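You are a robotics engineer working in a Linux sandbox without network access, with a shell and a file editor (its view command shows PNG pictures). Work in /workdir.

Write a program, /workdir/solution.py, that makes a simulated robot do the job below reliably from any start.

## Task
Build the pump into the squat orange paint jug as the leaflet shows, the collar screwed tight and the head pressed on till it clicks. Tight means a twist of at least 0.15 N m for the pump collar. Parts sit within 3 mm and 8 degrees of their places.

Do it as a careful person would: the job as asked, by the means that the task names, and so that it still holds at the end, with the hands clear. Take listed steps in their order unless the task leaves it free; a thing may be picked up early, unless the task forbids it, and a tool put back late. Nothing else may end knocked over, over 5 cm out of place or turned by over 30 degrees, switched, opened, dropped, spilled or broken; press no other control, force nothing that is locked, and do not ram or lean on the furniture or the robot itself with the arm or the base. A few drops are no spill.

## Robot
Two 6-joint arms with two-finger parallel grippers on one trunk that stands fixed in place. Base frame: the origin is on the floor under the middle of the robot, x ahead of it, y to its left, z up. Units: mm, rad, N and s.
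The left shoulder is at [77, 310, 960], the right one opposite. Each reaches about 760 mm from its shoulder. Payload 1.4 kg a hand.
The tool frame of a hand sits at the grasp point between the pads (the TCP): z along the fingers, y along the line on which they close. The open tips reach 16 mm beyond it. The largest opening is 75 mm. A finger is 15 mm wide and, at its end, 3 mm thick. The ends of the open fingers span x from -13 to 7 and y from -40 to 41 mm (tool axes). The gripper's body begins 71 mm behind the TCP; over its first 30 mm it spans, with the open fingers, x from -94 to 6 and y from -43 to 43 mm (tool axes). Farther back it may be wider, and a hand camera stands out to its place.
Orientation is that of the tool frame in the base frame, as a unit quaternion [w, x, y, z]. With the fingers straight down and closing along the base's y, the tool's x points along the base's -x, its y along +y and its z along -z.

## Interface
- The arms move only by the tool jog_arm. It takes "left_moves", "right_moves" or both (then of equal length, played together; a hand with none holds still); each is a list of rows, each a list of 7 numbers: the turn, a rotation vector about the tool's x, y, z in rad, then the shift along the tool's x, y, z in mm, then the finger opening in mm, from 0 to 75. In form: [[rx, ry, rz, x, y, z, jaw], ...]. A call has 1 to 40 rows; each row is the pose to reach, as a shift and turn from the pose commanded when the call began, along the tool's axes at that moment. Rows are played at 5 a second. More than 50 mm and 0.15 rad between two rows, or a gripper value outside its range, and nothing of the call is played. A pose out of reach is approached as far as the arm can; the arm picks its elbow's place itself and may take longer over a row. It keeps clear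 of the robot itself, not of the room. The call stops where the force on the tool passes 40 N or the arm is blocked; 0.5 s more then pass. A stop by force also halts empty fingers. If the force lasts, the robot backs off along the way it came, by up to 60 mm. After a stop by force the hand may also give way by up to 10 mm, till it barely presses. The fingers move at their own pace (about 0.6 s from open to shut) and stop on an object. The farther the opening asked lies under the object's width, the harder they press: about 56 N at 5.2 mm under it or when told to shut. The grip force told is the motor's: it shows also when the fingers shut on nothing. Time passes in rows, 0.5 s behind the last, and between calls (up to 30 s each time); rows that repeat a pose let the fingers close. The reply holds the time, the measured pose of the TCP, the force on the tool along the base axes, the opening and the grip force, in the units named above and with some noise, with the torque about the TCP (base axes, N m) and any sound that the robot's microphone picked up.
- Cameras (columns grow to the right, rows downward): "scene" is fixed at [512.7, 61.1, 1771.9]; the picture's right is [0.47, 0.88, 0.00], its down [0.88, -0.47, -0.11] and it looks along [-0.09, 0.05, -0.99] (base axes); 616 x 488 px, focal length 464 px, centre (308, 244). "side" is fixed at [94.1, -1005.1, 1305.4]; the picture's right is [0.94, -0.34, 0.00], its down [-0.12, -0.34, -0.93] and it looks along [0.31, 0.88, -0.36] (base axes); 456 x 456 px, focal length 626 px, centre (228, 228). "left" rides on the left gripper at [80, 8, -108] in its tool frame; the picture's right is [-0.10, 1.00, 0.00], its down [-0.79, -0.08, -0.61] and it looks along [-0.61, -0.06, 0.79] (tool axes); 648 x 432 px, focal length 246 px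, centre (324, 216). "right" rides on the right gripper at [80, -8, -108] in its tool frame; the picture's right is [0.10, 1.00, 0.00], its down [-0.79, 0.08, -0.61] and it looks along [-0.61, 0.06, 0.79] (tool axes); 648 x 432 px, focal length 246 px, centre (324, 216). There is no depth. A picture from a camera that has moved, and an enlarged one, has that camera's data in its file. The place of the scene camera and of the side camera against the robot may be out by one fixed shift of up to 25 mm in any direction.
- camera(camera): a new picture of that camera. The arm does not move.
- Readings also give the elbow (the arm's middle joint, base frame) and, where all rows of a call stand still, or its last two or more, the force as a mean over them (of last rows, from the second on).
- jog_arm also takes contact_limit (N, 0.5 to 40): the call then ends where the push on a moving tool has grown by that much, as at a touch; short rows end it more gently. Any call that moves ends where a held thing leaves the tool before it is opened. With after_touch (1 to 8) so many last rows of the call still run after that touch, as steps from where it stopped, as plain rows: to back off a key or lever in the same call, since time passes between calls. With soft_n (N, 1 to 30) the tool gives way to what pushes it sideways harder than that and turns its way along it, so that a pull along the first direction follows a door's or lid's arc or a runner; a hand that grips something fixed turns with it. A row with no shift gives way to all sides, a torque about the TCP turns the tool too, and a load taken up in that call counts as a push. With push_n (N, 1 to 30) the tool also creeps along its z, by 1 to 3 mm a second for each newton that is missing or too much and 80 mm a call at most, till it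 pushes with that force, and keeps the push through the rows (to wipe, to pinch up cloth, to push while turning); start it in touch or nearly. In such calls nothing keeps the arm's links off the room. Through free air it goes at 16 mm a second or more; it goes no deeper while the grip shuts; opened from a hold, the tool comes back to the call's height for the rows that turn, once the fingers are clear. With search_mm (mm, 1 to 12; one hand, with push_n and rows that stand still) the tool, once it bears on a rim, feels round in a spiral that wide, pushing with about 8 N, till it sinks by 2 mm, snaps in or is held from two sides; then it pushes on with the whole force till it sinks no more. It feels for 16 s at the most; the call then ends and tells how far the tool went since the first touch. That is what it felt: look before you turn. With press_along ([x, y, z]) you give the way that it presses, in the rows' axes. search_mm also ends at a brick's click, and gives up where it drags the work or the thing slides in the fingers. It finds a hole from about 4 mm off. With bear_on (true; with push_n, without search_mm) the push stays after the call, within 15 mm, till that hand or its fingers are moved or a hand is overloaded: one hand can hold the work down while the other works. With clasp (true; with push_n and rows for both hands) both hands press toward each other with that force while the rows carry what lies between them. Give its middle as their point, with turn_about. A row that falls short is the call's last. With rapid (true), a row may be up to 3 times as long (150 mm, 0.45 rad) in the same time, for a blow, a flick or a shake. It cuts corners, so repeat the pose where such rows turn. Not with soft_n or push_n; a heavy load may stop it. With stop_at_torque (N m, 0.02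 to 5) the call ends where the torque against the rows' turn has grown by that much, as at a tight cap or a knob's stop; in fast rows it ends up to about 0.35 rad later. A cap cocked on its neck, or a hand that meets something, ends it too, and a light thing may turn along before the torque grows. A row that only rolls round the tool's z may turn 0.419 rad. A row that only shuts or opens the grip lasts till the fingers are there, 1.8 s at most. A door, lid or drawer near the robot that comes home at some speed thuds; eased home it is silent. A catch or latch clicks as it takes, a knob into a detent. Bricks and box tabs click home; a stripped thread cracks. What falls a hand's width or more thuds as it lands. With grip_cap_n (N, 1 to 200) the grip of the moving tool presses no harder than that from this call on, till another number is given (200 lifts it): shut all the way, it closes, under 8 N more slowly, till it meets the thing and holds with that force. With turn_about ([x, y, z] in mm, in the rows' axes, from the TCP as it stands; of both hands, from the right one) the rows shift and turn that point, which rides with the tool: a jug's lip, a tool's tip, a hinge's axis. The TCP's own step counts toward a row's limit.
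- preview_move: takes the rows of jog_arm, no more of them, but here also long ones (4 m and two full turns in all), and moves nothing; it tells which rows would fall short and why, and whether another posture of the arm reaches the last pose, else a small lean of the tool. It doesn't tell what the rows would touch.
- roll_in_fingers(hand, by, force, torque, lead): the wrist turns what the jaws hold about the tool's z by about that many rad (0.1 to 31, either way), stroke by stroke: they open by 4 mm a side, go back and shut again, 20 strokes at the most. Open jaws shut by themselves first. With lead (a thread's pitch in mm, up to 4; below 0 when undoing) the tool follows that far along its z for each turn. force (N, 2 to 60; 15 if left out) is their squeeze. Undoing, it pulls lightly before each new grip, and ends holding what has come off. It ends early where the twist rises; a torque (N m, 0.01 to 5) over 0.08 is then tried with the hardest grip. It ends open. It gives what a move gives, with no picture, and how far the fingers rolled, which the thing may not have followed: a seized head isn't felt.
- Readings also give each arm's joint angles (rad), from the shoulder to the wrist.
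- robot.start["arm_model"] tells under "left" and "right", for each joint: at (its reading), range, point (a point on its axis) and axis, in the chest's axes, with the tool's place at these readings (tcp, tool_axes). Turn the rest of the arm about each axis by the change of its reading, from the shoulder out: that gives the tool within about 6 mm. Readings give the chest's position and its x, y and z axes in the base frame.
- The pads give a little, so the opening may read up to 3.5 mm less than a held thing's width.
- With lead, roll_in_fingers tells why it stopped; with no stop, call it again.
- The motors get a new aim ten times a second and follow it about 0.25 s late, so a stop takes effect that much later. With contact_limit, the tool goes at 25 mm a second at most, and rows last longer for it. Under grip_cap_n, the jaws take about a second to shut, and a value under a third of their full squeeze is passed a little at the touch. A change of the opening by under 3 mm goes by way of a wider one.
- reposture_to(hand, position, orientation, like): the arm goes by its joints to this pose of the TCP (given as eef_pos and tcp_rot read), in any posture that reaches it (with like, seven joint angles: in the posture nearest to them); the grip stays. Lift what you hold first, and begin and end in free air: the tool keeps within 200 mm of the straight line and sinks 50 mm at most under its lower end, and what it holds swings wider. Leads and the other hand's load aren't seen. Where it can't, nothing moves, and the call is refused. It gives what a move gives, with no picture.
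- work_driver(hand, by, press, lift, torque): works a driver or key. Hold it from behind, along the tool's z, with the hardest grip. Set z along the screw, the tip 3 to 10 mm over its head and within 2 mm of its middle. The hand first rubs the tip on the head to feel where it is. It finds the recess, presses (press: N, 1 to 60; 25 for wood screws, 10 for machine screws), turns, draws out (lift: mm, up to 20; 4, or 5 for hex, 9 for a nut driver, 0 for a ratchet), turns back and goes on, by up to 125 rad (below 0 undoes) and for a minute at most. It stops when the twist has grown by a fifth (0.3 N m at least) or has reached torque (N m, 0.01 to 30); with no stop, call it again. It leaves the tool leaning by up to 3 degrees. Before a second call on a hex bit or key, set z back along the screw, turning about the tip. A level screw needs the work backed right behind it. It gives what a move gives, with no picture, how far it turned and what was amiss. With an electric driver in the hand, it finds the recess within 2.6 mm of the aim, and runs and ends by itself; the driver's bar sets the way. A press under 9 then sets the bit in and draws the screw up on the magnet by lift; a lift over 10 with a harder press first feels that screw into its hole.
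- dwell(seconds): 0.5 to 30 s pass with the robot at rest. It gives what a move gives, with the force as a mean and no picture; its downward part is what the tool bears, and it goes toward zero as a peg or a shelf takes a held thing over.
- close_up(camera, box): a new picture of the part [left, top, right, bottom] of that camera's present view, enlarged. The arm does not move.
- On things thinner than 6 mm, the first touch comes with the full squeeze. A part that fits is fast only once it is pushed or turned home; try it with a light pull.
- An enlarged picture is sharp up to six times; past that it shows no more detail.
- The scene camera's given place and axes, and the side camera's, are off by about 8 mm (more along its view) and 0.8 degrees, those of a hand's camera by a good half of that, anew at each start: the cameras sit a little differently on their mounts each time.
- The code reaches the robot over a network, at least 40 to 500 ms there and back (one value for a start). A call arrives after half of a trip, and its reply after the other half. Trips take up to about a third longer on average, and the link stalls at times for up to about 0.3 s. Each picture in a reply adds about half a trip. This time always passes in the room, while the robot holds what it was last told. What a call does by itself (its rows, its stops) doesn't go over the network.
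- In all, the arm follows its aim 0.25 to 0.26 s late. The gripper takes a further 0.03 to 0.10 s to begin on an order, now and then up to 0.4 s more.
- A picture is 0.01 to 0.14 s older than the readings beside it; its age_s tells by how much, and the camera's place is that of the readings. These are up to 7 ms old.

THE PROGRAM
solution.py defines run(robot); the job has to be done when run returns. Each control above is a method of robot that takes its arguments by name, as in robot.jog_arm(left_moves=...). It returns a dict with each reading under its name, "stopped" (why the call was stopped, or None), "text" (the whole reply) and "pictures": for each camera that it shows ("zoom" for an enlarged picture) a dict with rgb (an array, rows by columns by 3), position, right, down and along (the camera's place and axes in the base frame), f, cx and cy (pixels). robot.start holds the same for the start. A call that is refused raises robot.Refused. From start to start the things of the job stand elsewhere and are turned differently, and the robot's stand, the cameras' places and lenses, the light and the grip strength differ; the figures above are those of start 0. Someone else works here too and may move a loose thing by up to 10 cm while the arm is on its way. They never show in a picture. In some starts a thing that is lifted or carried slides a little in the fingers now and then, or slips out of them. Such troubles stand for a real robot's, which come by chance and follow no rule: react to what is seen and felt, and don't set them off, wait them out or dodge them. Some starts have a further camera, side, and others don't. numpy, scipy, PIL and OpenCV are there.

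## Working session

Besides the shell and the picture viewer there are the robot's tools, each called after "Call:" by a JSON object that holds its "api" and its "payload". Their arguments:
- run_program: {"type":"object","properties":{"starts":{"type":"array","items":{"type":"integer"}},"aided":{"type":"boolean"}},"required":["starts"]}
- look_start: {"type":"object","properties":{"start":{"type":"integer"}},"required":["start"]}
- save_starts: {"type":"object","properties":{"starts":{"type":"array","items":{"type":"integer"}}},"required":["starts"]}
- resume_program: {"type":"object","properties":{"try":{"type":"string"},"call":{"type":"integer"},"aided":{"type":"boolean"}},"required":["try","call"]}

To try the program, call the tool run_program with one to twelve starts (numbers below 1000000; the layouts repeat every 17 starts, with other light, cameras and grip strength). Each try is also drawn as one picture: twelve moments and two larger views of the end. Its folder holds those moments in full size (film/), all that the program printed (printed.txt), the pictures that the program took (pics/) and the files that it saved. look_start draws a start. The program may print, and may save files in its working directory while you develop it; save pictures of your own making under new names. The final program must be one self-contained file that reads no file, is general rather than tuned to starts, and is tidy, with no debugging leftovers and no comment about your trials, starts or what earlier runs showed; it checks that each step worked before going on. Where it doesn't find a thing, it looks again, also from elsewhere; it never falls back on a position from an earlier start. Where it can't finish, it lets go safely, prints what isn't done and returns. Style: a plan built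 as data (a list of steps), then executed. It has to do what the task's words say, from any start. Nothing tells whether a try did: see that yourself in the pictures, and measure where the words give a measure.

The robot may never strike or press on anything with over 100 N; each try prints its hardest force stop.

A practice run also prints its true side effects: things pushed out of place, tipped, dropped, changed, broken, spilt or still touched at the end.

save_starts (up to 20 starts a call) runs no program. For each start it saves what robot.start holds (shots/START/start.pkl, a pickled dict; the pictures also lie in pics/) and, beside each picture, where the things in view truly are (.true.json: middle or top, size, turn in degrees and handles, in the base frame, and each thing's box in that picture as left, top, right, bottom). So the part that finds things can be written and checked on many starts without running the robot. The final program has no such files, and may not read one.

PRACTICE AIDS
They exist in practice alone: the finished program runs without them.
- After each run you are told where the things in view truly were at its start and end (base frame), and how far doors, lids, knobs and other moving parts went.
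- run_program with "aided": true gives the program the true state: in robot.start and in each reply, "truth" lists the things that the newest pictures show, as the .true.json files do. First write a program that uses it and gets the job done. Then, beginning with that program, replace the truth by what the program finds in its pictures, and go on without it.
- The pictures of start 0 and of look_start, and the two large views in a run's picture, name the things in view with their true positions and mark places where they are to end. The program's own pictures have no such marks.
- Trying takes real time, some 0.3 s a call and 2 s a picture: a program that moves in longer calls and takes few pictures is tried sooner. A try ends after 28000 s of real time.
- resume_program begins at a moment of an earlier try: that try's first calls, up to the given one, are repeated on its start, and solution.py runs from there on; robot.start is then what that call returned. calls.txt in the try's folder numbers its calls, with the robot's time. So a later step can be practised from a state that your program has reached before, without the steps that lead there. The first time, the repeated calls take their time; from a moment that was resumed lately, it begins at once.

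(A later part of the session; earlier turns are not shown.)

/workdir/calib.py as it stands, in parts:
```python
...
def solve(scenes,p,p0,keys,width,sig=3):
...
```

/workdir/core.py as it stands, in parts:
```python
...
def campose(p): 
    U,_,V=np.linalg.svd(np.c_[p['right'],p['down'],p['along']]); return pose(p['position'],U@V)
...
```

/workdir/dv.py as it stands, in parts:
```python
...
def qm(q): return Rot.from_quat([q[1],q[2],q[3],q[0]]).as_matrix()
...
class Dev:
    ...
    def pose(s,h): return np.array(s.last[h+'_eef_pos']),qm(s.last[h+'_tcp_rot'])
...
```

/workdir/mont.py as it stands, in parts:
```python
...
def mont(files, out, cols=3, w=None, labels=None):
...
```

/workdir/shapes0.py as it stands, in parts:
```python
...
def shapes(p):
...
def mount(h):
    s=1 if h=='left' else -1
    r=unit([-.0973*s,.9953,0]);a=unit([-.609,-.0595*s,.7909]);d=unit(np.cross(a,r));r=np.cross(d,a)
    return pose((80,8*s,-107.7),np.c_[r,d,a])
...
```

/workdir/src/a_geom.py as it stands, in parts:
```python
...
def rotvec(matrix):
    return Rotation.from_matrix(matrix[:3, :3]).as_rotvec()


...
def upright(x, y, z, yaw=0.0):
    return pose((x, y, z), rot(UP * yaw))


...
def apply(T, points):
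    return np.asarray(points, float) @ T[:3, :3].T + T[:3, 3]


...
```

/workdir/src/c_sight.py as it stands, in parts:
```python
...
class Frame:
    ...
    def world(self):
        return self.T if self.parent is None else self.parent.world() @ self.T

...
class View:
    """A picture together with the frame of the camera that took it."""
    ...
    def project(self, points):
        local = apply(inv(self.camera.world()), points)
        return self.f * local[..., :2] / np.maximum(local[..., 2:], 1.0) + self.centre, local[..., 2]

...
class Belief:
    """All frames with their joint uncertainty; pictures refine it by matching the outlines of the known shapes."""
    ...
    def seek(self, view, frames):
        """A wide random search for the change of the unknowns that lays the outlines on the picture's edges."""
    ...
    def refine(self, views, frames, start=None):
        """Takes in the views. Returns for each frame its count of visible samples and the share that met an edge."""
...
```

```bash
cd /workdir; cat core.py shapes0.py kin.py dv.py mont.py solution.py
```

```text
exec(open('/workdir/src/a_geom.py').read()); exec(open('/workdir/src/c_sight.py').read())
np.set_printoptions(precision=2,suppress=True,linewidth=170)
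def campose(p): 
    U,_,V=np.linalg.svd(np.c_[p['right'],p['down'],p['along']]); return pose(p['position'],U@V)
def overlay(B,view,frames,k=1):
    im=cv2.resize(np.clip(view.rgb*1.25,0,255).astype(np.uint8),None,fx=k,fy=k,interpolation=cv2.INTER_CUBIC)
    s=B.match(view,frames,1.0)
    if s is not None:
        _,met=B.weigh(s,np.zeros(len(s['owner'])),1.0)
        for (u,v),m in zip(s['pixels'],met):
            cv2.circle(im,(int(round((u+.5)*k-.5)),int(round((v+.5)*k-.5))),1 if k>1 else 0,(0,255,0) if m>.4 else (255,0,255),-1)
    return im
# parametrised shapes for measuring (dev only)
from core import *
E=1
P0=dict(jR=52,jf=4,j1=80,j2r=51,j2=88,j3r=47.5,j3=95,j4r=41,j4=101,j5r=30,j5=109,jn=18,j6=116,jH=134,ji=14,jc=1,
 bR=13,bH=137,bF=17.5,bf0=123,bf1=126,bT=13,bi=10.2,bc=1,
 pR=10,p1=12,pS=6,pH=70,pc=1, sR=8.8,sH=34, aR=7,aZ=21,
 cR=23.6,c1=19,cT=16.5,cH=32,ci=6.5, rR=11,rH=13,ri=6.5,rc=1,
 hS=9.5,hB=16.4,h1=12,hR=16,h2=16,h3=26,hT=14,hH=28,hz=22,hr=4.2,hZ=22,hX=-20,hs=21,
 dX=75,dY=60,dZ=12,dr=2,dc=1,vR=17,vH=95,vi=14.2,uR=12.5,uH=25,ui=10.5,kX=45,kY=35,kZ=12)
def shapes(p):
    g=type('G',(),p)
    S={}
    S['jug']=[Lathe([(0,0),(g.jR-g.jf,0),(g.jR-g.jf*.3,g.jf*.3,E),(g.jR,g.jf),(g.jR,g.j1),(g.j2r,g.j2),(g.j3r,g.j3),(g.j4r,g.j4),(g.j5r,g.j5),(g.jn,g.j6),(g.jn,g.jH,E),(g.ji+g.jc,g.jH,E),(g.ji,g.jH-g.jc,E),(g.ji,100),(0,100)])]
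    S['barrel']=[Lathe([(0,0),(4,0),(4,60),(g.bR,70),(g.bR,g.bf0),(g.bF,g.bf0,E),(g.bF,g.bf1,E),(g.bT,g.bf1),(g.bT,g.bH,E),(g.bi+g.bc,g.bH,E),(g.bi,g.bH-g.bc,E),(g.bi,80),(0,80)])]
    S['piston']=[Lathe([(0,0),(g.pR,0),(g.pR,g.p1,E),(g.pS,g.p1),(g.pS,g.pH-g.pc),(g.pS-g.pc/2,g.pH-g.pc/3,E),(g.pS-g.pc,g.pH),(0,g.pH)])]
    S['spring']=[Lathe([(0,0),(g.sR,0,E),(g.sR,g.sH,E),(0,g.sH)])]
    S['ball']=[Ball((0,0,0),g.aR)]
    S['collar']=[Lathe([(0,0),(g.cR,0,E),(g.cR,g.c1,E),(g.cT,g.c1),(g.cT,g.cH,E),(g.ci,g.cH,E),(g.ci,10),(0,10)])]
    S['ring']=[Lathe([(0,0),(g.rR,0,E),(g.rR,g.rH,E),(g.ri+g.rc,g.rH,E),(g.ri,g.rH-g.rc,E),(g.ri,1),(0,1)])]
    S['head']=[Lathe([(0,0),(g.hS,0,E),(g.hS,g.h1),(g.hR,g.h2,E),(g.hB,g.h3,E),(g.hT,g.hH,E),(0,g.hH)]),rod((0,-17,g.hz),(0,-56,g.hs),g.hr)]
    def slab(X,Y,Z):
        return [box((-X,X),(-Y,Y),(0,Z-g.dc),rims=(0,)),box((-X+g.dc/2,X-g.dc/2),(-Y+g.dc/2,Y-g.dc/2),(1,Z-g.dc/2),rims=(Z-g.dc/2,))]
    S['board']=slab(g.dX,g.dY,g.dZ)+[Lathe([(0,12),(g.vR,12,E),(g.vR,g.vH,E),(g.vi,g.vH,E),(g.vi,13),(0,13)],pose((-35,25,0))),Lathe([(0,12),(g.uR,12),(g.uR,g.uH),(g.ui,g.uH,E),(g.ui,13),(0,13)],pose((-35,-30,0)))]
    S['block']=slab(g.kX,g.kY,g.kZ)
    return S
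PF=dict(fx=6.5,fz=16,t0=2.5,z1=-5,t1=6.5,z2=-45,t2=22,z3=-62,t3=26,x0=-4.5,x1=-24,x2=-62,y0=0,y1=0,y2=0,ft=15.5)
def finger(p,s):
    g=type('G',(),p)
    L=[(g.fz,g.x0,g.t0,g.y0),(g.z1,g.x1,g.t1,g.y1),(g.z2,g.x2,g.t2,g.y2),(g.z3,-94,g.t3,g.y2)]
    out=[]
    for k,(a,b) in enumerate(zip(L,L[1:])):
        c=[(x,s*y,z) for z,x0,t,y0 in(a,b) for x in(x0,g.fx) for y in(y0,t)]
        e=[((g.fx,s*a[2],a[0]),(g.fx,s*b[2],b[0]))]
        if k<2: e.append(((a[1],s*a[3],a[0]),(b[1],s*b[3],b[0])))
        if k==0: e+=[((g.fx,s*a[3],g.ft),(g.fx,s*a[2],g.ft)),((g.fx,s*a[3],a[0]),(a[1],s*a[3],a[0]))]
        out.append(Hull(c,e))
    return out
def mount(h):
    s=1 if h=='left' else -1
    r=unit([-.0973*s,.9953,0]);a=unit([-.609,-.0595*s,.7909]);d=unit(np.cross(a,r));r=np.cross(d,a)
    return pose((80,8*s,-107.7),np.c_[r,d,a])
BODY=[box((-94,6),(-45,45),(-101,-64)),rod((-43,0,-101),(-43,0,-200),32,False)]
import numpy as np, pickle
from scipy.spatial.transform import Rotation as Rot
from scipy.optimize import least_squares
S=pickle.load(open('/workdir/shots/0/start.pkl','rb'))
IDX=[0,1,3,4,5,6]
class Arm:
    def __init__(s,m):
        s.at=np.array(m['at'])[IDX]; s.rng=np.array(m['range'])[IDX]; s.pt=np.array(m['point'])[IDX]+[0,0,960]
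        s.ax=np.array(m['axis'])[IDX]; s.ax/=np.linalg.norm(s.ax,axis=1)[:,None]
        s.tcp=np.array(m['tcp'])+[0,0,960]; s.R=np.array(m['tool_axes']).T
    def fk(s,q):
        R=np.eye(3);t=np.zeros(3)
        for i in range(6):
            Ri=Rot.from_rotvec(s.ax[i]*(q[i]-s.at[i])).as_matrix()
            t=t+R@(s.pt[i]-Ri@s.pt[i]);R=R@Ri
        return R@s.tcp+t,R@s.R
    def ik(s,p,R,q0=None,m=0.0):
        def f(q):
            a,b=s.fk(q); return np.r_[a-p,300*Rot.from_matrix(b@R.T).as_rotvec()]
        lo,hi=s.rng[:,0]+m,s.rng[:,1]-m
        r=least_squares(f,np.clip(s.at if q0 is None else q0,lo+1e-3,hi-1e-3),bounds=(lo,hi))
        return r.x,np.linalg.norm(r.fun)
L=Arm(S['arm_model']['left']);Rr=Arm(S['arm_model']['right'])
DOWN=np.diag([-1.,1,-1])
import numpy as np, pickle, time, os
from PIL import Image
from scipy.spatial.transform import Rotation as Rot
np.set_printoptions(precision=2,suppress=True,linewidth=160)
def qm(q): return Rot.from_quat([q[1],q[2],q[3],q[0]]).as_matrix()
DOWN=np.diag([-1.,1,-1])
def ori(yaw,lean): return Rot.from_euler('ZY',[yaw,-lean],degrees=True).as_matrix()@DOWN
class Dev:
    def __init__(s,robot):
        s.r=robot; s.last=robot.start; s.log=[]
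        s.T={t['name'].split()[-1]:t for t in robot.start.get('truth',[])}
        s.cmd={h:[np.array(robot.start[h+'_eef_pos']),qm(robot.start[h+'_tcp_rot'])] for h in('left','right')}
        s.jaw={'left':75,'right':75}
    def pose(s,h): return np.array(s.last[h+'_eef_pos']),qm(s.last[h+'_tcp_rot'])
    def show(s,h,tag):
        r=s.last;p,R=s.pose(h)
        print(tag,'t',r['t'],'p',p,'err',p-s.cmd[h][0],'rot',np.degrees(Rot.from_matrix(R@s.cmd[h][1].T).as_rotvec()),'F',r[h+'_contact_force'],r[h+'_torque'],'w',r[h+'_gripper_width'],r['stopped'],[l for l in r['text'].split('\n') if 'reach' in l or 'sound' in l or 'hear' in l])
    def path(s,h,poses,jaw=None,step=30,hold=0,tag='',**kw):
        if jaw is not None: s.jaw[h]=jaw
        p0,R0=s.cmd[h]; pa,Ra=p0,R0; rows=[]
        for p,R in poses:
            p=np.array(p,float); rv=Rot.from_matrix(Ra.T@R).as_rotvec()
            n=int(max(1,np.ceil(np.linalg.norm(p-pa)/step),np.ceil(np.linalg.norm(rv)/0.12)))
            for k in range(1,n+1):
                Rk=Ra@Rot.from_rotvec(rv*k/n).as_matrix(); pk=pa+(p-pa)*k/n
                rows.append([*Rot.from_matrix(R0.T@Rk).as_rotvec(),*(R0.T@(pk-p0)),s.jaw[h]])
            pa,Ra=p,R
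        rows+=[rows[-1]]*hold
        s.last=r=s.r.jog_arm(**{h+'_moves':[[float(x) for x in w] for w in rows]},**kw)
        s.cmd[h]=[pa,Ra]
        if tag: s.show(h,tag)
        if r['stopped'] or 'out of reach' in r['text']: s.cmd[h]=list(s.pose(h))
        return r
    def go(s,h,p,R=None,**kw): return s.path(h,[(p,s.cmd[h][1] if R is None else R)],**kw)
    def pic(s,cam,name,box=None):
        r=s.r.camera(camera=cam) if box is None else s.r.close_up(camera=cam,box=[int(b) for b in box])
        p=r['pictures'][cam if box is None else 'zoom']
        Image.fromarray(p['rgb']).save(name+'.png'); s.log.append(dict(name=name,cam=cam,pic=p,read={k:v for k,v in s.last.items() if k!='pictures'},truth=r.get('truth')))
        for t in r.get('truth') or []: s.T[t['name'].split()[-1]]=t
        pickle.dump(s.log,open('log.pkl','wb'))
        return p
    def zoom_at(s,cam,name,p,X,k=3):
        d=np.array(X)-p['position']; z=d@p['along']; H,W=p['rgb'].shape[:2]
        u=np.clip(p['cx']+p['f']*(d@p['right'])/z,W/2/k,W-W/2/k); v=np.clip(p['cy']+p['f']*(d@p['down'])/z,H/2/k,H-H/2/k)
        return s.pic(cam,name,[u-W/2/k,v-H/2/k,u+W/2/k,v+H/2/k])
import sys
from PIL import Image, ImageDraw
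def mont(files, out, cols=3, w=None, labels=None):
    ims=[Image.open(f).convert('RGB') if isinstance(f,str) else Image.fromarray(f) for f in files]
    if w: ims=[i.resize((w,int(i.height*w/i.width)),Image.LANCZOS) for i in ims]
    W=max(i.width for i in ims);H=max(i.height for i in ims)
    rows=(len(ims)+cols-1)//cols
    M=Image.new('RGB',(W*cols,H*rows))
    for k,i in enumerate(ims):
        d=ImageDraw.Draw(i); 
        lab=labels[k] if labels else (files[k][-32:] if isinstance(files[k],str) else str(k))
        d.text((3,3),lab,fill=(255,255,0))
        M.paste(i,((k%cols)*W,(k//cols)*H))
    M.save(out)
if __name__=='__main__':
    mont(sys.argv[4:],sys.argv[1],int(sys.argv[2]),int(sys.argv[3]) or None)
import sys; sys.path.insert(0,'/workdir')
from dv import *
def run(robot):
    D=Dev(robot); c=lambda n: np.array(D.T[n]['centre']); rng=np.random.default_rng(1); rec=[]
    def go(h,p,R,tag,pic=False,hold=0):
        r=D.go(h,p,R,hold=hold)
        rec.append(dict(h=h,tag=tag,cmd=(np.array(p,float),R),read={k:v for k,v in r.items() if k not in('pictures','truth')}))
        if 'out of reach' in r['text'] or r['stopped']: print(tag,'short',r['stopped'])
        if pic: D.pic(h,'%s%03d'%(h,len(rec)))
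    D.go('right',[280,-400,980],ori(0,10)); D.go('left',[400,200,980],ori(-20,30))
    h='left'; R=ori(-37,55); p0=c('jug')+[-20,20,125]
    go(h,p0+[0,0,30],R,'in',hold=3)
    rad=np.array([.8,-.6,0]);tan=np.array([.6,.8,0])
    for name,ax in(('z',np.array([0,0,1.])),('rad',rad),('tan',tan)):
        for k,s in enumerate([12,8,4,2,0,-2,-4,-8,-6,-4,-2,0,2,4,8,6,4,2,0]):
            go(h,p0+ax*s,R,name,pic=s in(8,0,-8),hold=0)
    for k in range(3):
        r=robot.dwell(seconds=1); rec.append(dict(h=h,tag='dwell',cmd=(p0,R),read={k:v for k,v in r.items() if k not in('pictures','truth')}))
    for h,sg in(('left',1),('right',-1)):
        for k in range(14):
            az=-sg*rng.uniform(5,40); lean=rng.uniform(15,55); r=rng.uniform(330,420)+lean*3.2; z=rng.uniform(945,985) if h=='left' else rng.uniform(920,960)
            p=np.array([60+r*np.cos(np.radians(az)),sg*300+r*np.sin(np.radians(az)),z])
            go(h,p,ori(az+rng.uniform(-25,25),lean),'rand',pic=True,hold=2)
        D.go(h,[280,sg*400,980],ori(0,10))
    pickle.dump((rec,robot.start['arm_model'],robot.start['truth']),open('rec.pkl','wb'))
```

```bash
cd /workdir; cat t5.py t1.py; python3 -c "
import pickle
print(pickle.load(open('p2.pkl','rb')));print(pickle.load(open('pf.pkl','rb')))
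S=pickle.load(open('shots/0/start.pkl','rb'))
print(S.keys()); print(S['arm_model']); print(S['text'][:1500])
"; ls shots/0 shots/0/*; cat shots/0/pics/*scene.true.json | head -c 3000
```

```text
from shapes0 import *
import pickle,sys
from kin import Arm,IDX
from dv import qm
d=sys.argv[1]
rec,am,truth=pickle.load(open(d+'/rec.pkl','rb'));log=pickle.load(open(d+'/log.pkl','rb'))
p=pickle.load(open('p2.pkl','rb'));pf=pickle.load(open('pf.pkl','rb'))
def jac(A,q):
    P,R=A.fk(q);J=np.zeros((6,6))
    for i in range(6):
        e=np.zeros(6);e[i]=1e-5;a,b=A.fk(q+e);J[:,i]=np.r_[a-P,rotvec(b@R.T)]/1e-5
    return J
for h in('left','right'):
    A=Arm(am[h]);X=[];Y=[];q=None
    for e in rec:
        if e['h']!=h:continue
        r=e['read'];qm_=np.array(r[h+'_joint angles'])[IDX];qc,_=A.ik(*e['cmd'],qm_);J=jac(A,qm_)
        X.append(qc-qm_);Y.append(J.T@np.r_[np.array(r[h+'_contact_force'])/1000,r[h+'_torque']])
    X=np.array(X);Y=np.array(Y)
    print(h,'kp',[round(np.polyfit(X[:,i],Y[:,i],1)[0],1) for i in range(6)],'corr',[round(np.corrcoef(X[:,i],Y[:,i])[0,1],2) for i in range(6)],'band',np.percentile(X,[10,90],axis=0)*1000)
T={t['name'].split()[-1]:t for e in log for t in e['truth']}
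S=shapes(p);B=Belief();F={}
for n in('jug','board','collar','ring','block'):
    F[n]=B.add(n,None,upright(*T[n]['centre'][:2],740,np.radians(T[n]['yaw'])),S[n],[.3,.3,.001,.001,.001,.3])
for n,(x,y,z) in dict(barrel=(-35,25,12),piston=(-35,-30,12),spring=(40,25,12),ball=(40,-30,21)).items():
    F[n]=B.add(n,F['board'],pose((x,y,z)),S[n],[.5,.5,.001,.5,.5,.001])
F['head']=B.add('head',F['block'],upright(-20,0,22.15,np.pi/2),S['head'],[.2,.2,.001,.5,.5,1])
fr=list(F.values());H={}
for h in('left','right'):
    rd=B.add('read',None,np.eye(4));tool=B.add('tool',rd,np.eye(4),BODY,[9,9,9,3,3,3]);cam=B.add('cam',tool,mount(h),sigma=[2.5,2.5,5.5,.35,.35,.35])
    H[h]=(rd,tool,cam,[B.add('f',tool,pose((0,s*37.5,0)),finger(pf,s)) for s in(1,-1)])
out=[];prev=None
for e in log:
    h=e['cam'];rd,tool,cam,fs=H[h];rd.T=campose(e['pic'])@inv(mount(h));k=int(e['name'][-3:])-1
    B.loosen(tool,[3,3,3,1,1,1]);v=View(cam,e['pic'])
    if prev!=h: B.refine([v],fs,B.seek(v,fs))
    rep=B.refine([v],fr,B.seek(v,fr));prev=h
    sd=np.sqrt(np.diag(B.cover)[tool.slot])
    tw=np.r_[tool.world()[:3,3]-rd.T[:3,3],rotvec(tool.world()@inv(rd.T))]
    qm_=np.array(e['read'][h+'_joint angles'])[IDX];A=Arm(am[h]);J=jac(A,qm_)
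    qc,_=A.ik(*rec[k]['cmd'],qm_)
    out.append(dict(h=h,tag=rec[k]['tag'],q=qm_,tw=tw,J=J,qc=qc,R=rd.T,sd=sd))
    print(h[0],rec[k]['tag'],tw[:3],np.degrees(tw[3:]),'dq',np.round(1000*np.linalg.solve(J,tw)).astype(int),'fr',np.round((qc-qm_)*1000).astype(int),'sd',sd[:3].max().round(1),np.degrees(sd[3:]).max().round(1),round(rep['jug'][1],1))
pickle.dump(out,open('kerr_%s.pkl'%d[-2:].strip('t'),'wb'))
from shapes0 import *
import pickle,time,sys
from mont import mont
log=pickle.load(open('runs/005_start0/log.pkl','rb'))
def build(p):
    S=shapes(p); B=Belief(); F={}
    rad=np.radians
    for n,(x,y,yaw) in dict(jug=(612,-81,-88),board=(471,149,-96),collar=(442,-209,0),ring=(508,-175,0),block=(531,-261,-94)).items():
        F[n]=B.add(n,None,upright(x,y,740,rad(yaw)),S[n],[.3,.3,.001,.001,.001,.3])
    for n,(x,y,z) in dict(barrel=(-35,25,12),piston=(-35,-30,12),spring=(40,25,12),ball=(40,-30,p['aZ'])).items():
        F[n]=B.add(n,F['board'],pose((x,y,z)),S[n],[.3,.3,.001,.3,.3,.001])
    F['head']=B.add('head',F['block'],upright(p['hX'],0,p['hZ'],np.pi/2),S['head'],[.2,.2,.001,.5,.5,1])
    return B,F
if __name__=='__main__':
    ims=[];out={}
    for e in log:
        if not e['name'].startswith('v') or 'z' in e['name']: continue
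        B,F=build(P0); fr=list(F.values())
        read=B.add('read',None,campose(e['pic'])); cam=B.add('cam',read,np.eye(4),sigma=[9,9,9,3,3,3])
        v=View(cam,e['pic']); t=time.time()
        d=B.seek(v,fr); t1=time.time(); rep=B.refine([v],fr,d)
        q=e['read'][e['cam']+'_tcp_rot'];Rt=Rotation.from_quat([*q[1:],q[0]]).as_matrix();pt=np.array(e['read'][e['cam']+'_eef_pos'])
        D=cam.world()@inv(read.T)
        print(e['name'],'%.2f %.2f'%(t1-t,time.time()-t1),'tcp err',apply(D,pt)-pt,'rot',np.degrees(rotvec(D)),' '.join(f'{k}:{b:.1f}' for k,(a,b) in rep.items() if a>10))
        ims.append(overlay(B,v,fr)); out[e['name']]=cam.world()
    pickle.dump(out,open('cams.pkl','wb'))
    mont(ims[:12],'v/a.png',3)
{'jR': np.float64(52.236), 'jf': np.float64(7.583), 'j1': np.float64(80.575), 'j2r': np.float64(51.59), 'j2': 88, 'j3r': np.float64(47.754), 'j3': 95, 'j4r': np.float64(40.448), 'j4': 101, 'j5r': np.float64(28.991), 'j5': 109, 'jn': np.float64(18.919), 'j6': np.float64(116.422), 'jH': np.float64(134.454), 'ji': np.float64(14.441), 'jc': np.float64(1.12), 'bR': np.float64(13.516), 'bH': np.float64(137.047), 'bF': np.float64(18.219), 'bf0': np.float64(122.949), 'bf1': np.float64(125.381), 'bT': np.float64(13.16), 'bi': np.float64(11.156), 'bc': np.float64(0.723), 'pR': np.float64(10.503), 'p1': np.float64(13.703), 'pS': np.float64(5.908), 'pH': np.float64(70.693), 'pc': np.float64(1.318), 'sR': np.float64(8.56), 'sH': np.float64(33.241), 'aR': 7, 'aZ': 21, 'cR': np.float64(24.09), 'c1': np.float64(18.37), 'cT': np.float64(17.557), 'cH': np.float64(31.817), 'ci': np.float64(6.417), 'rR': np.float64(11.366), 'rH': np.float64(12.945), 'ri': np.float64(6.556), 'rc': np.float64(0.249), 'hS': np.float64(9.264), 'h1': np.float64(10.242), 'hR': np.float64(14.096),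 'h2': np.float64(13.242), 'h3': np.float64(25.009), 'hT': np.float64(14.124), 'hH': np.float64(27.942), 'hz': np.float64(19.08), 'hr': np.float64(3.912), 'hZ': np.float64(22.147), 'hX': -20, 'hs': np.float64(18.953), 'dX': 75, 'dY': 60, 'dZ': np.float64(11.904), 'dr': 2, 'dc': np.float64(0.554), 'vR': np.float64(17.804), 'vH': np.float64(95.309), 'vi': np.float64(14.72), 'uR': np.float64(13.34), 'uH': np.float64(25.732), 'ui': np.float64(10.863), 'kX': np.float64(45.03), 'kY': np.float64(34.96), 'kZ': np.float64(11.723), 'hB': np.float64(16.28)}
{'fx': 6.5, 'fz': 16, 't0': np.float64(2.967), 'z1': np.float64(-10.588), 't1': np.float64(7.617), 'z2': np.float64(-50.282), 't2': np.float64(23.973), 'z3': np.float64(-63.943), 't3': np.float64(24.616), 'x0': np.float64(-5.715), 'x1': np.float64(-27.307), 'x2': np.float64(-67.432), 'y0': np.float64(0.093), 'y1': np.float64(0.486), 'y2': np.float64(4.212), 'ft': np.float64(16.058)}
dict_keys(['stopped', 'text', 't', 'left_eef_pos', 'left_tcp_rot', 'left_contact_force', 'left_torque', 'left_gripper_width', 'left_grip_force', 'left_joint angles', 'left_elbow', 'right_eef_pos', 'right_tcp_rot', 'right_contact_force', 'right_torque', 'right_gripper_width', 'right_grip_force', 'right_joint angles', 'right_elbow', 'chest position', 'chest axes', 'pictures', 'arm_model'])
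{'left': {'at': [-0.55187, 0.08325, 0.0, 1.65928, 1.39452, 1.58109, -0.55187], 'range': [[-2.58309, 3.01942], [-1.53589, 2.05949], [0.0, 0.0], [0.03491, 3.05433], [-1.53589, 1.53589], [0.03491, 3.10669], [-2.05949, 2.05949]], 'point': [[60.0, 300.0, -40.9], [77.0, 310.5, 0.0], [77.0, 310.5, 0.0], [95.7, 322.0, 263.1], [310.0, 453.9, 280.3], [343.9, 474.8, 206.5], [310.2, 454.5, 171.0]], 'axis': [[0.0, 0.0, -1.0], [-0.5243, 0.8515, 0.0], [0.0, 0.0, 0.0], [-0.5243, 0.8515, 0.0], [-0.5243, 0.8515, 0.0], [0.8515, 0.5243, 0.0045], [0.0016, -0.0111, 0.9999]], 'slides': [False, False, False, False, False, False, False], 'tcp': [266.0, 456.0, 40.1], 'tool_axes': [[-1.0, 0.0, 0.0016], [0.0, 0.9999, 0.0111], [-0.0016, 0.0111, -0.9999]]}, 'right': {'at': [0.52116, 0.23824, 0.0, 1.46695, 1.43222, 1.57568, 0.51662], 'range': [[-2.58309, 3.01942], [-1.53589, 2.05949], [0.0, 0.0], [0.03491, 3.05433], [-1.53589, 1.53589], [0.03491, 3.10669], [-2.05949, 2.05949]], 'point': [[60.0, -300.0, -40.9], [77.3, -290.0, 0.0], [77.3, -290.0, 0.0], [131.4, -259.0, 256.5], [348.9, -134.1, 283.2], [383.4, -114.3, 209.4], [349.4, -134.1, 173.9]], 'axis': [[0.0, 0.0, 1.0], [-0.4978, 0.8673, 0.0], [0.0, 0.0, 0.0], [-0.4978, 0.8673, 0.0], [-0.4978, 0.8673, 0.0], [-0.8673, -0.4978, -0.0043], [0.0061, -0.0021, -1.0]], 'slides': [False, False, False, False, False, False, False], 'tcp': [306.2, -134.6, 42.6], 'tool_axes': [[-1.0, -0.0045, -0.0061], [-0.0045, 1.0, -0.0022], [0.0061, -0.0021, -1.0]]}}
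t: 0.0
left_eef_pos: [266.2, 456.0, 1000.1]
left_tcp_rot: [-0.001, 0.0, 1.0, 0.005]
left_contact_force: [-0.2, -0.2, -0.3]
left_torque: [0.0, 0.0, 0.04]
left_gripper_width: 75.1
left_grip_force: 0.1
left_joint angles: [-0.552, 0.084, 0.0, 1.66, 1.395, 1.581, -0.552]
left_elbow: [94.8, 324.4, 1228.7]
right_eef_pos: [306.0, -134.8, 1002.5]
right_tcp_rot: [0.004, -0.002, 1.0, -0.001]
right_contact_force: [-0.3, 0.4, -0.4]
right_torque: [-0.03, -0.03, -0.01]
right_gripper_width: 74.9
right_grip_force: 0.0
right_joint angles: [0.522, 0.237, 0.0, 1.466, 1.433, 1.576, 0.517]
right_elbow: [129.6, -261.4, 1219.0]
chest position: [0.2, 0.1, 960.0]
chest axes: [[1.0, -0.0004, 0.0], [0.0004, 1.0, 0.0], [0.0, 0.0, 1.0]]
shots/0/start.pkl

shots/0:
pics
start.pkl

shots/0/pics:
000_left.json
000_left.png
000_left.true.json
000_right.json
000_right.png
000_right.true.json
000_scene.json
000_scene.png
000_scene.true.json
000_side.json
000_side.png
000_side.true.json
{"time_s": 0.0, "things": [{"name": "squat paint jug", "centre": [612.0, -81.0, 807.0], "size": [104.0, 104.0, 134.0], "yaw": -88.0, "tilt": 0, "foot_top_z": [740.0, 874.0], "box": [244, 339, 297, 396]}, {"name": "pump barrel", "centre": [500.0, 181.0, 820.0], "size": [37.0, 35.0, 137.0], "yaw": -96.0, "tilt": 0, "foot_top_z": [752.0, 889.0], "box": [351, 245, 371, 264]}, {"name": "valve ball", "centre": [437.0, 112.0, 761.0], "size": [14.0, 14.0, 14.0], "yaw": 174.0, "tilt": 0, "foot_top_z": [754.0, 768.0], "box": [310, 245, 317, 252]}, {"name": "pump spring", "centre": [492.0, 106.0, 769.0], "size": [19.0, 18.0, 34.0], "yaw": 174.0, "tilt": 0, "foot_top_z": [752.0, 786.0], "box": [319, 267, 328, 277]}, {"name": "pump piston", "centre": [445.0, 187.0, 787.0], "size": [20.0, 20.0, 70.0], "yaw": 174.0, "tilt": 0, "foot_top_z":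 [752.0, 822.0], "box": [341, 229, 350, 240]}, {"name": "dose ring", "centre": [508.0, -175.0, 746.0], "size": [23.0, 22.0, 13.0], "yaw": -169.0, "tilt": 0, "foot_top_z": [740.0, 753.0], "box": [206, 335, 218, 346]}, {"name": "pump collar", "centre": [442.0, -209.0, 756.0], "size": [48.0, 48.0, 32.0], "yaw": -73.0, "tilt": 0, "foot_top_z": [740.0, 772.0], "box": [171, 310, 196, 333]}, {"name": "pump head", "centre": [530.0, -267.0, 776.0], "size": [33.0, 86.0, 28.0], "yaw": -4.0, "tilt": 1, "foot_top_z": [762.0, 791.0], "box": [156, 360, 194, 383]}, {"name": "peg block", "centre": [531.0, -261.0, 758.0], "size": [90.0, 70.0, 36.0], "yaw": -94.0, "tilt": 0, "foot_top_z": [740.0, 776.0], "box": [156, 346, 208, 394]}, {"name": "drying board", "centre": [471.0, 149.0, 787.0], "size": [150.0, 120.0, 95.0], "yaw": -96.0, "tilt": 0, "foot_top_z": [740.0, 835.0], "box": [294, 217, 377, 293]}]}
```

View /workdir/start0/pics/000_scene.png

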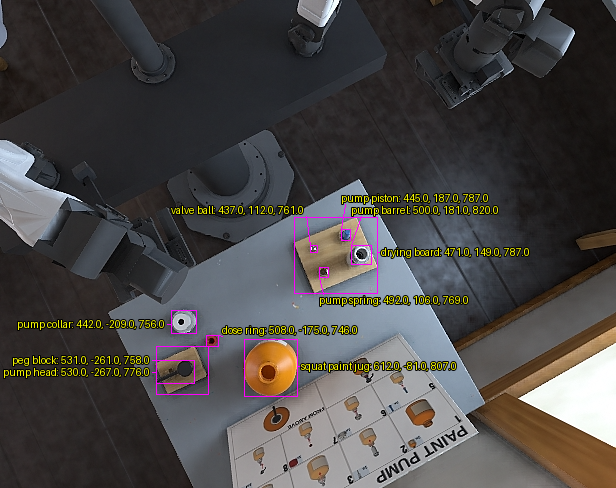

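View /workdir/start0/pics/000_side.png

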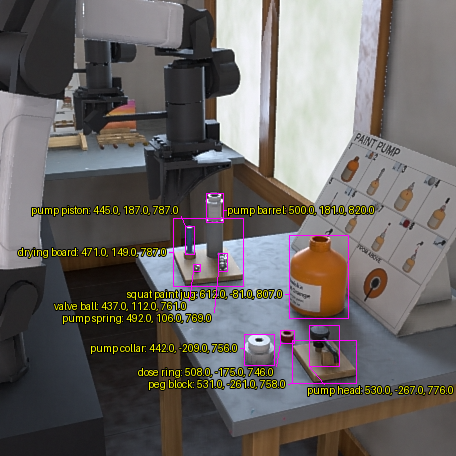

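```bash
cd /workdir; cat > t6.py <<'E'
from shapes0 import *
import pickle
from dv import qm
log=pickle.load(open('runs/007_start2/log.pkl','rb'))
for e in log[::3]:
    h=e['cam'];P=campose(e['pic'])@inv(mount(h));r=e['read'];T=pose(r[h+'_eef_pos'],qm(r[h+'_tcp_rot']))
    print(e['name'],'base',P[:3,3]-T[:3,3],'tool',(inv(T)@P)[:3,3],1000*rotvec(inv(T)@P))
print(e['pic']['position'],e['pic']['right'],e['pic'].keys(),r[h+'_eef_pos'],r[h+'_tcp_rot'],r[h+'_joint angles'])
print(r['text'])
o=pickle.load(open('kerr_2.pkl','rb'))
for h in('left','right'):
    D=np.array([np.linalg.solve(e['J'],e['tw']) for e in o if e['h']==h and e['tag']=='rand'][2:])*1000
    print(h,D.mean(0),D.std(0))
E
python3 t6.py; ls runs/005_start0/*.png runs/006_start7/*.png | xargs -n1 basename | tr '\n' ' '
```

```text
left003 base [0.21 0.43 0.23] tool [-0.14  0.47 -0.2 ] [ 0.89 -1.88 -1.3 ]
left013 base [0.06 0.51 0.28] tool [-0.08  0.45 -0.37] [0.95 1.69 0.25]
left022 base [0.16 0.59 0.1 ] tool [ 0.05  0.57 -0.24] [ 1.1  -1.57 -0.65]
left032 base [-0.17  0.41  0.13] tool [ 0.11  0.23 -0.39] [ 0.55 -0.62  1.28]
left041 base [0.1  0.49 0.14] tool [ 0.01  0.45 -0.26] [-0.36 -1.65 -0.45]
left051 base [0.35 0.32 0.05] tool [-0.09  0.46  0.04] [ 1.8  -0.61  0.46]
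left062 base [0.11 0.5  0.41] tool [-0.23  0.48 -0.39] [-0.01 -1.48 -0.34]
left065 base [0.06 0.04 0.25] tool [-0.12  0.07 -0.23] [ 1.52 -1.24  1.19]
left068 base [0.56 0.1  0.21] tool [-0.54  0.26 -0.03] [ 0.45 -1.25  0.61]
left071 base [0.41 0.61 0.29] tool [-0.44  0.66 -0.03] [-1.12 -0.02 -0.82]
left074 base [0.39 0.26 0.13] tool [-0.42  0.25 -0.02] [ 1.94 -0.23  1.24]
right077 base [ 0.17  0.5  -0.23] tool [-0.12  0.38  0.41] [ 0.86  1.11 -0.29]
right080 base [ 0.34  0.69 -0.25] tool [-0.39  0.56  0.43] [ 0.94  0.38 -0.95]
right083 base [ 0.6   0.69 -0.22] tool [-0.4   0.64  0.56] [1.49 0.16 0.16]
right086 base [ 0.3   0.79 -0.09] tool [-0.32  0.61  0.5 ] [-0.34  0.18 -1.2 ]
right089 base [ 0.48  0.63 -0.32] tool [-0.38  0.28  0.72] [ 1.13  1.69 -0.98]
[411.  -93.4 977.8] [-0.6   0.8  -0.05] dict_keys(['position', 'right', 'down', 'along', 'f', 'cx', 'cy', 'age_s', 'rgb']) [515.6, -18.1, 942.7] [0.313, -0.261, 0.908, 0.094] [0.55, 0.607, 0.0, 1.276, 0.595, 1.559, -0.005]
t: 141.2
left_eef_pos: [281.7, 399.7, 980.5]
left_tcp_rot: [0.086, -0.001, 0.996, 0.004]
left_contact_force: [1.6, 0.2, 0.3]
left_mean force: [0.98, 0.31, 0.26]
left_torque: [0.03, 0.03, 0.02]
left_gripper_width: 75.2
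left_grip_force: 0.0
left_joint angles: [-0.396, -0.106, 0.0, 1.908, 1.178, 1.511, -0.389]
left_elbow: [51.8, 297.2, 1226.0]
right_eef_pos: [515.6, -18.1, 942.7]
right_tcp_rot: [0.313, -0.261, 0.908, 0.094]
right_contact_force: [-0.1, -0.3, -0.4]
right_mean force: [-0.54, -0.56, -1.12]
right_torque: [0.02, 0.03, 0.03]
right_gripper_width: 74.9
right_grip_force: 0.0
right_joint angles: [0.55, 0.607, 0.0, 1.276, 0.595, 1.559, -0.005]
right_elbow: [205.1, -211.3, 1174.6]
right joints allow a turn about the tool's z of: [2.094, -2.094]
chest position: [0.0, 0.1, 960.1]
chest axes: [[1.0, 0.0, 0.0], [0.0, 1.0, 0.0], [0.0, 0.0, 1.0]]
left [-10.73   4.01  -1.    16.52 -20.72 -13.8 ] [ 2.16  7.08 16.56 11.98  6.2   6.02]
right [  9.23   1.74  -4.53  12.28  25.53 -32.21] [ 3.04  4.61 10.16  9.35  5.15  2.3 ]
d.png film.png s.png v00.png v00z0.png v01.png v01z0.png v01z1.png v02.png v02z0.png v03.png v03z0.png v03z1.png v04.png v04z0.png v04z1.png v05.png v05z0.png v06.png v06z0.png v07.png v07z0.png v07z1.png v08.png v08z0.png v08z1.png v09.png v09z0.png v10.png v10z0.png v11.png v11z0.png v12.png v12z0.png film.png left12.png left12z.png left40.png left40z.png left75.png left75z.png right12.png right12z.png right40.png right40z.png right75.png right75z.png s0.png s0z.png s0zz.png s1z.png 
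```

```bash
cd /workdir; python3 mont.py v/a.png 3 540 runs/005_start0/v0{1,3,4,7}.png runs/005_start0/v03z0.png runs/005_start0/v07z0.png runs/007_start2/left003.png runs/007_start2/right080.png runs/006_start7/s0zz.png
```

```text
(no output)
```

View /workdir/v/a.png

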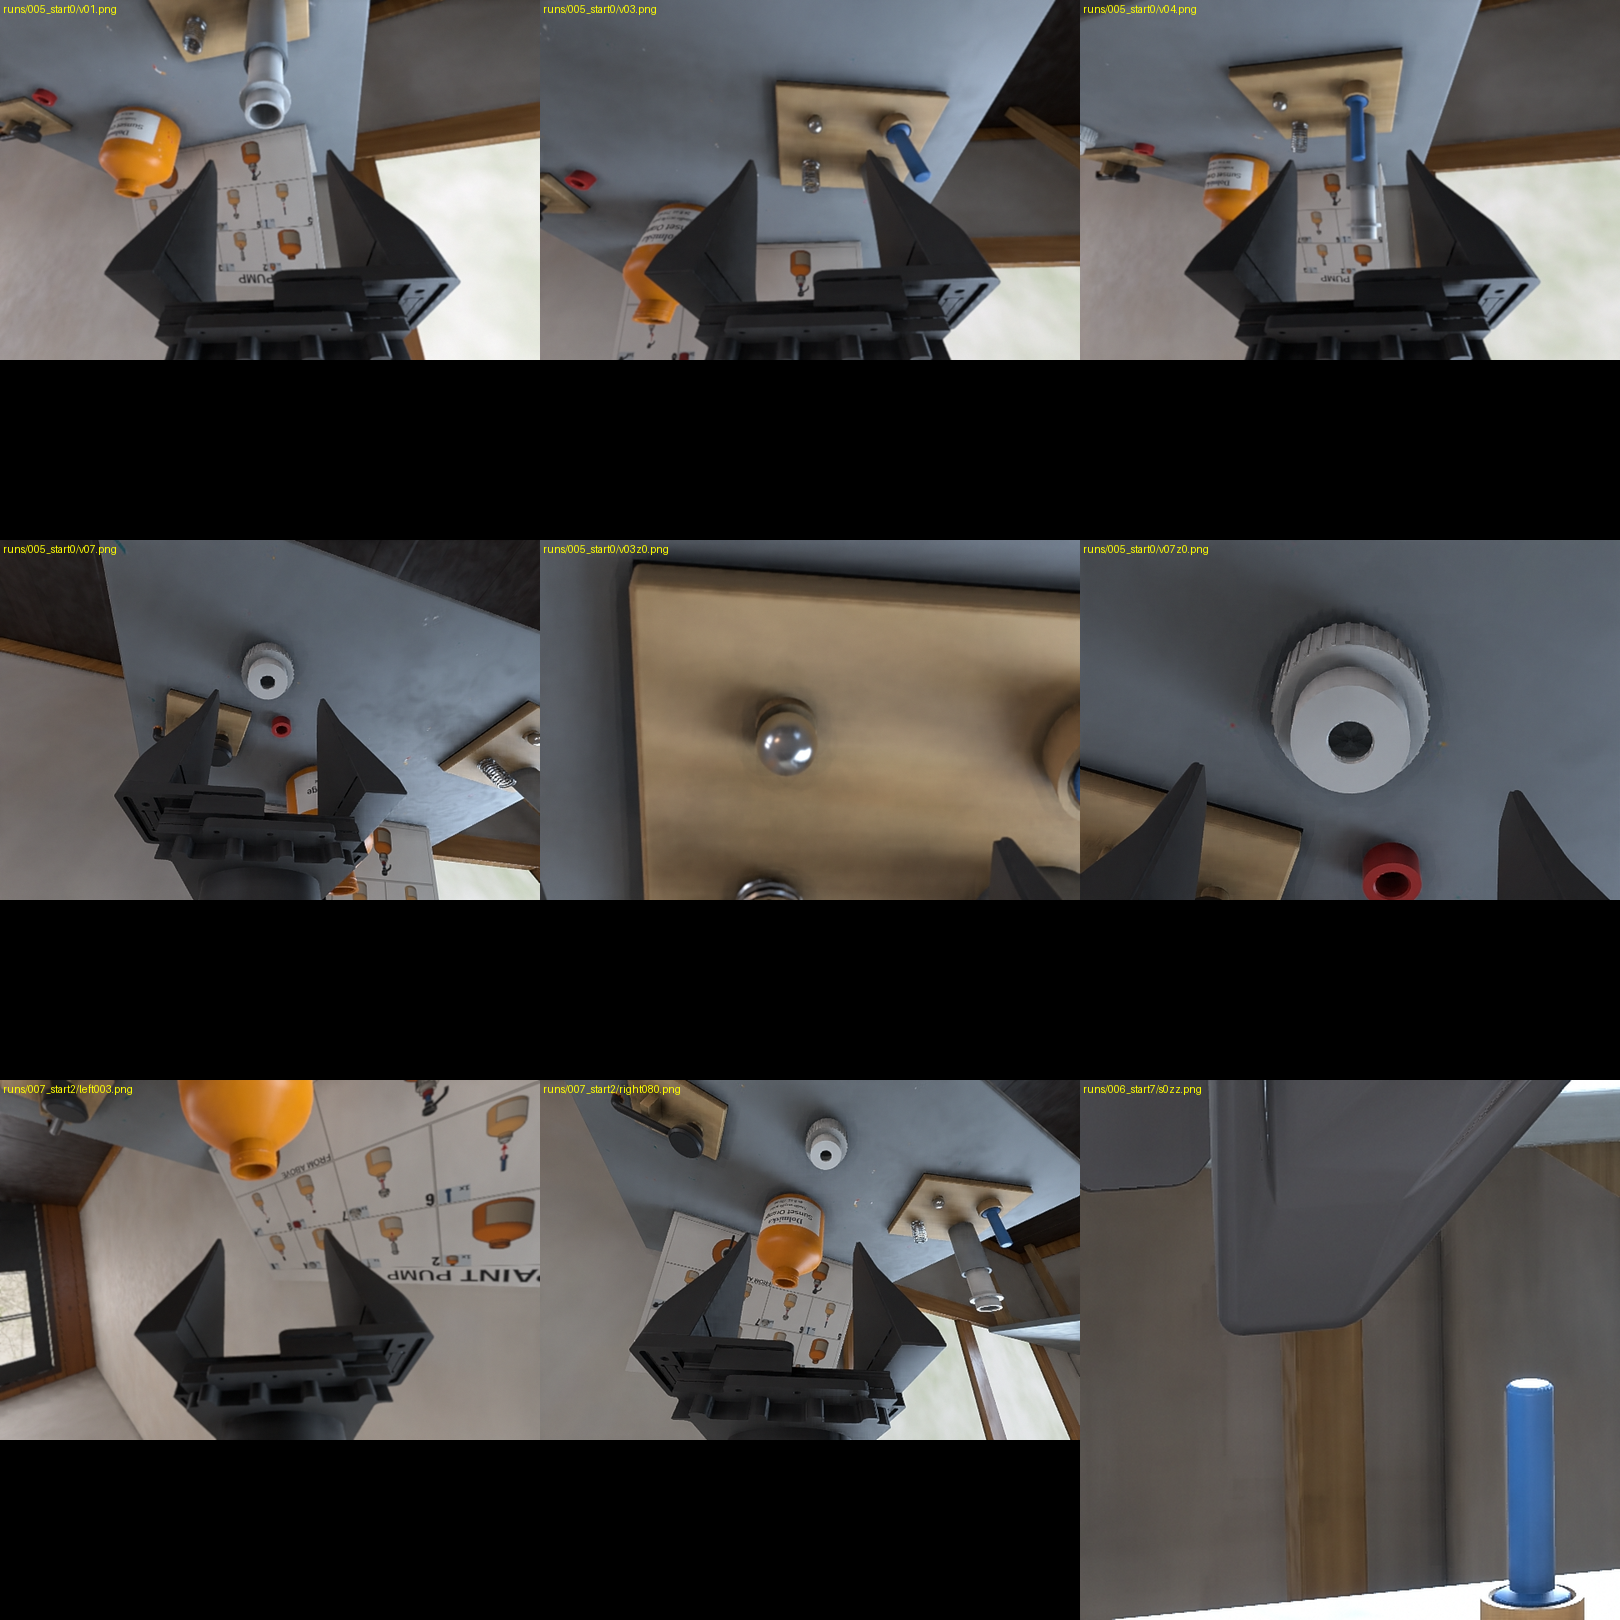

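```bash
cd /workdir; cat > t7.py <<'E'
from shapes0 import *
import pickle
from mont import mont
p=pickle.load(open('p2.pkl','rb'))
ims=[]
for d,names in (('runs/007_start2',['right080','right083','right086','left065','left071']),('runs/005_start0',['v01','v04','v09','v10','v11','v12'])):
  log=pickle.load(open(d+'/log.pkl','rb'))
  T={t['name'].split()[-1]:t for e in log for t in e['truth'] or []}
  if not T:
      import json; T={t['name'].split()[-1]:t for t in json.load(open('shots/0/pics/000_scene.true.json'))['things']}
  for e in log:
    if e['name'] not in names: continue
    S=shapes(p);B=Belief();F={}
    for n in('jug','board','collar','ring','block'):
        F[n]=B.add(n,None,upright(*T[n]['centre'][:2],740,np.radians(T[n]['yaw'])),S[n],[.3,.3,.001,.001,.001,.3])
    rd=B.add('read',None,campose(e['pic']));cam=B.add('cam',rd,np.eye(4),sigma=[9,9,9,3,3,3]);v=View(cam,e['pic']);fr=list(F.values())
    rep=B.refine([v],fr,B.seek(v,fr))
    a=np.radians(np.arange(-90,90,.5))-np.pi/2;z=np.arange(100,0,-.5)
    A,Z=np.meshgrid(a,z);P=apply(F['jug'].world(),np.stack([52.3*np.cos(A),52.3*np.sin(A),Z],-1))
    px=v.project(P)[0].astype(np.float32)
    im=cv2.remap(e['pic']['rgb'],px[...,0],px[...,1],cv2.INTER_LINEAR)
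    im[::20,:4]=(0,255,0);im[:4,::20]=(0,255,0);im[:12,180]=(0,255,0)
    ims.append(im)
mont(ims,'v/a.png',4)
E
python3 t7.py
```

```text
(no output)
```

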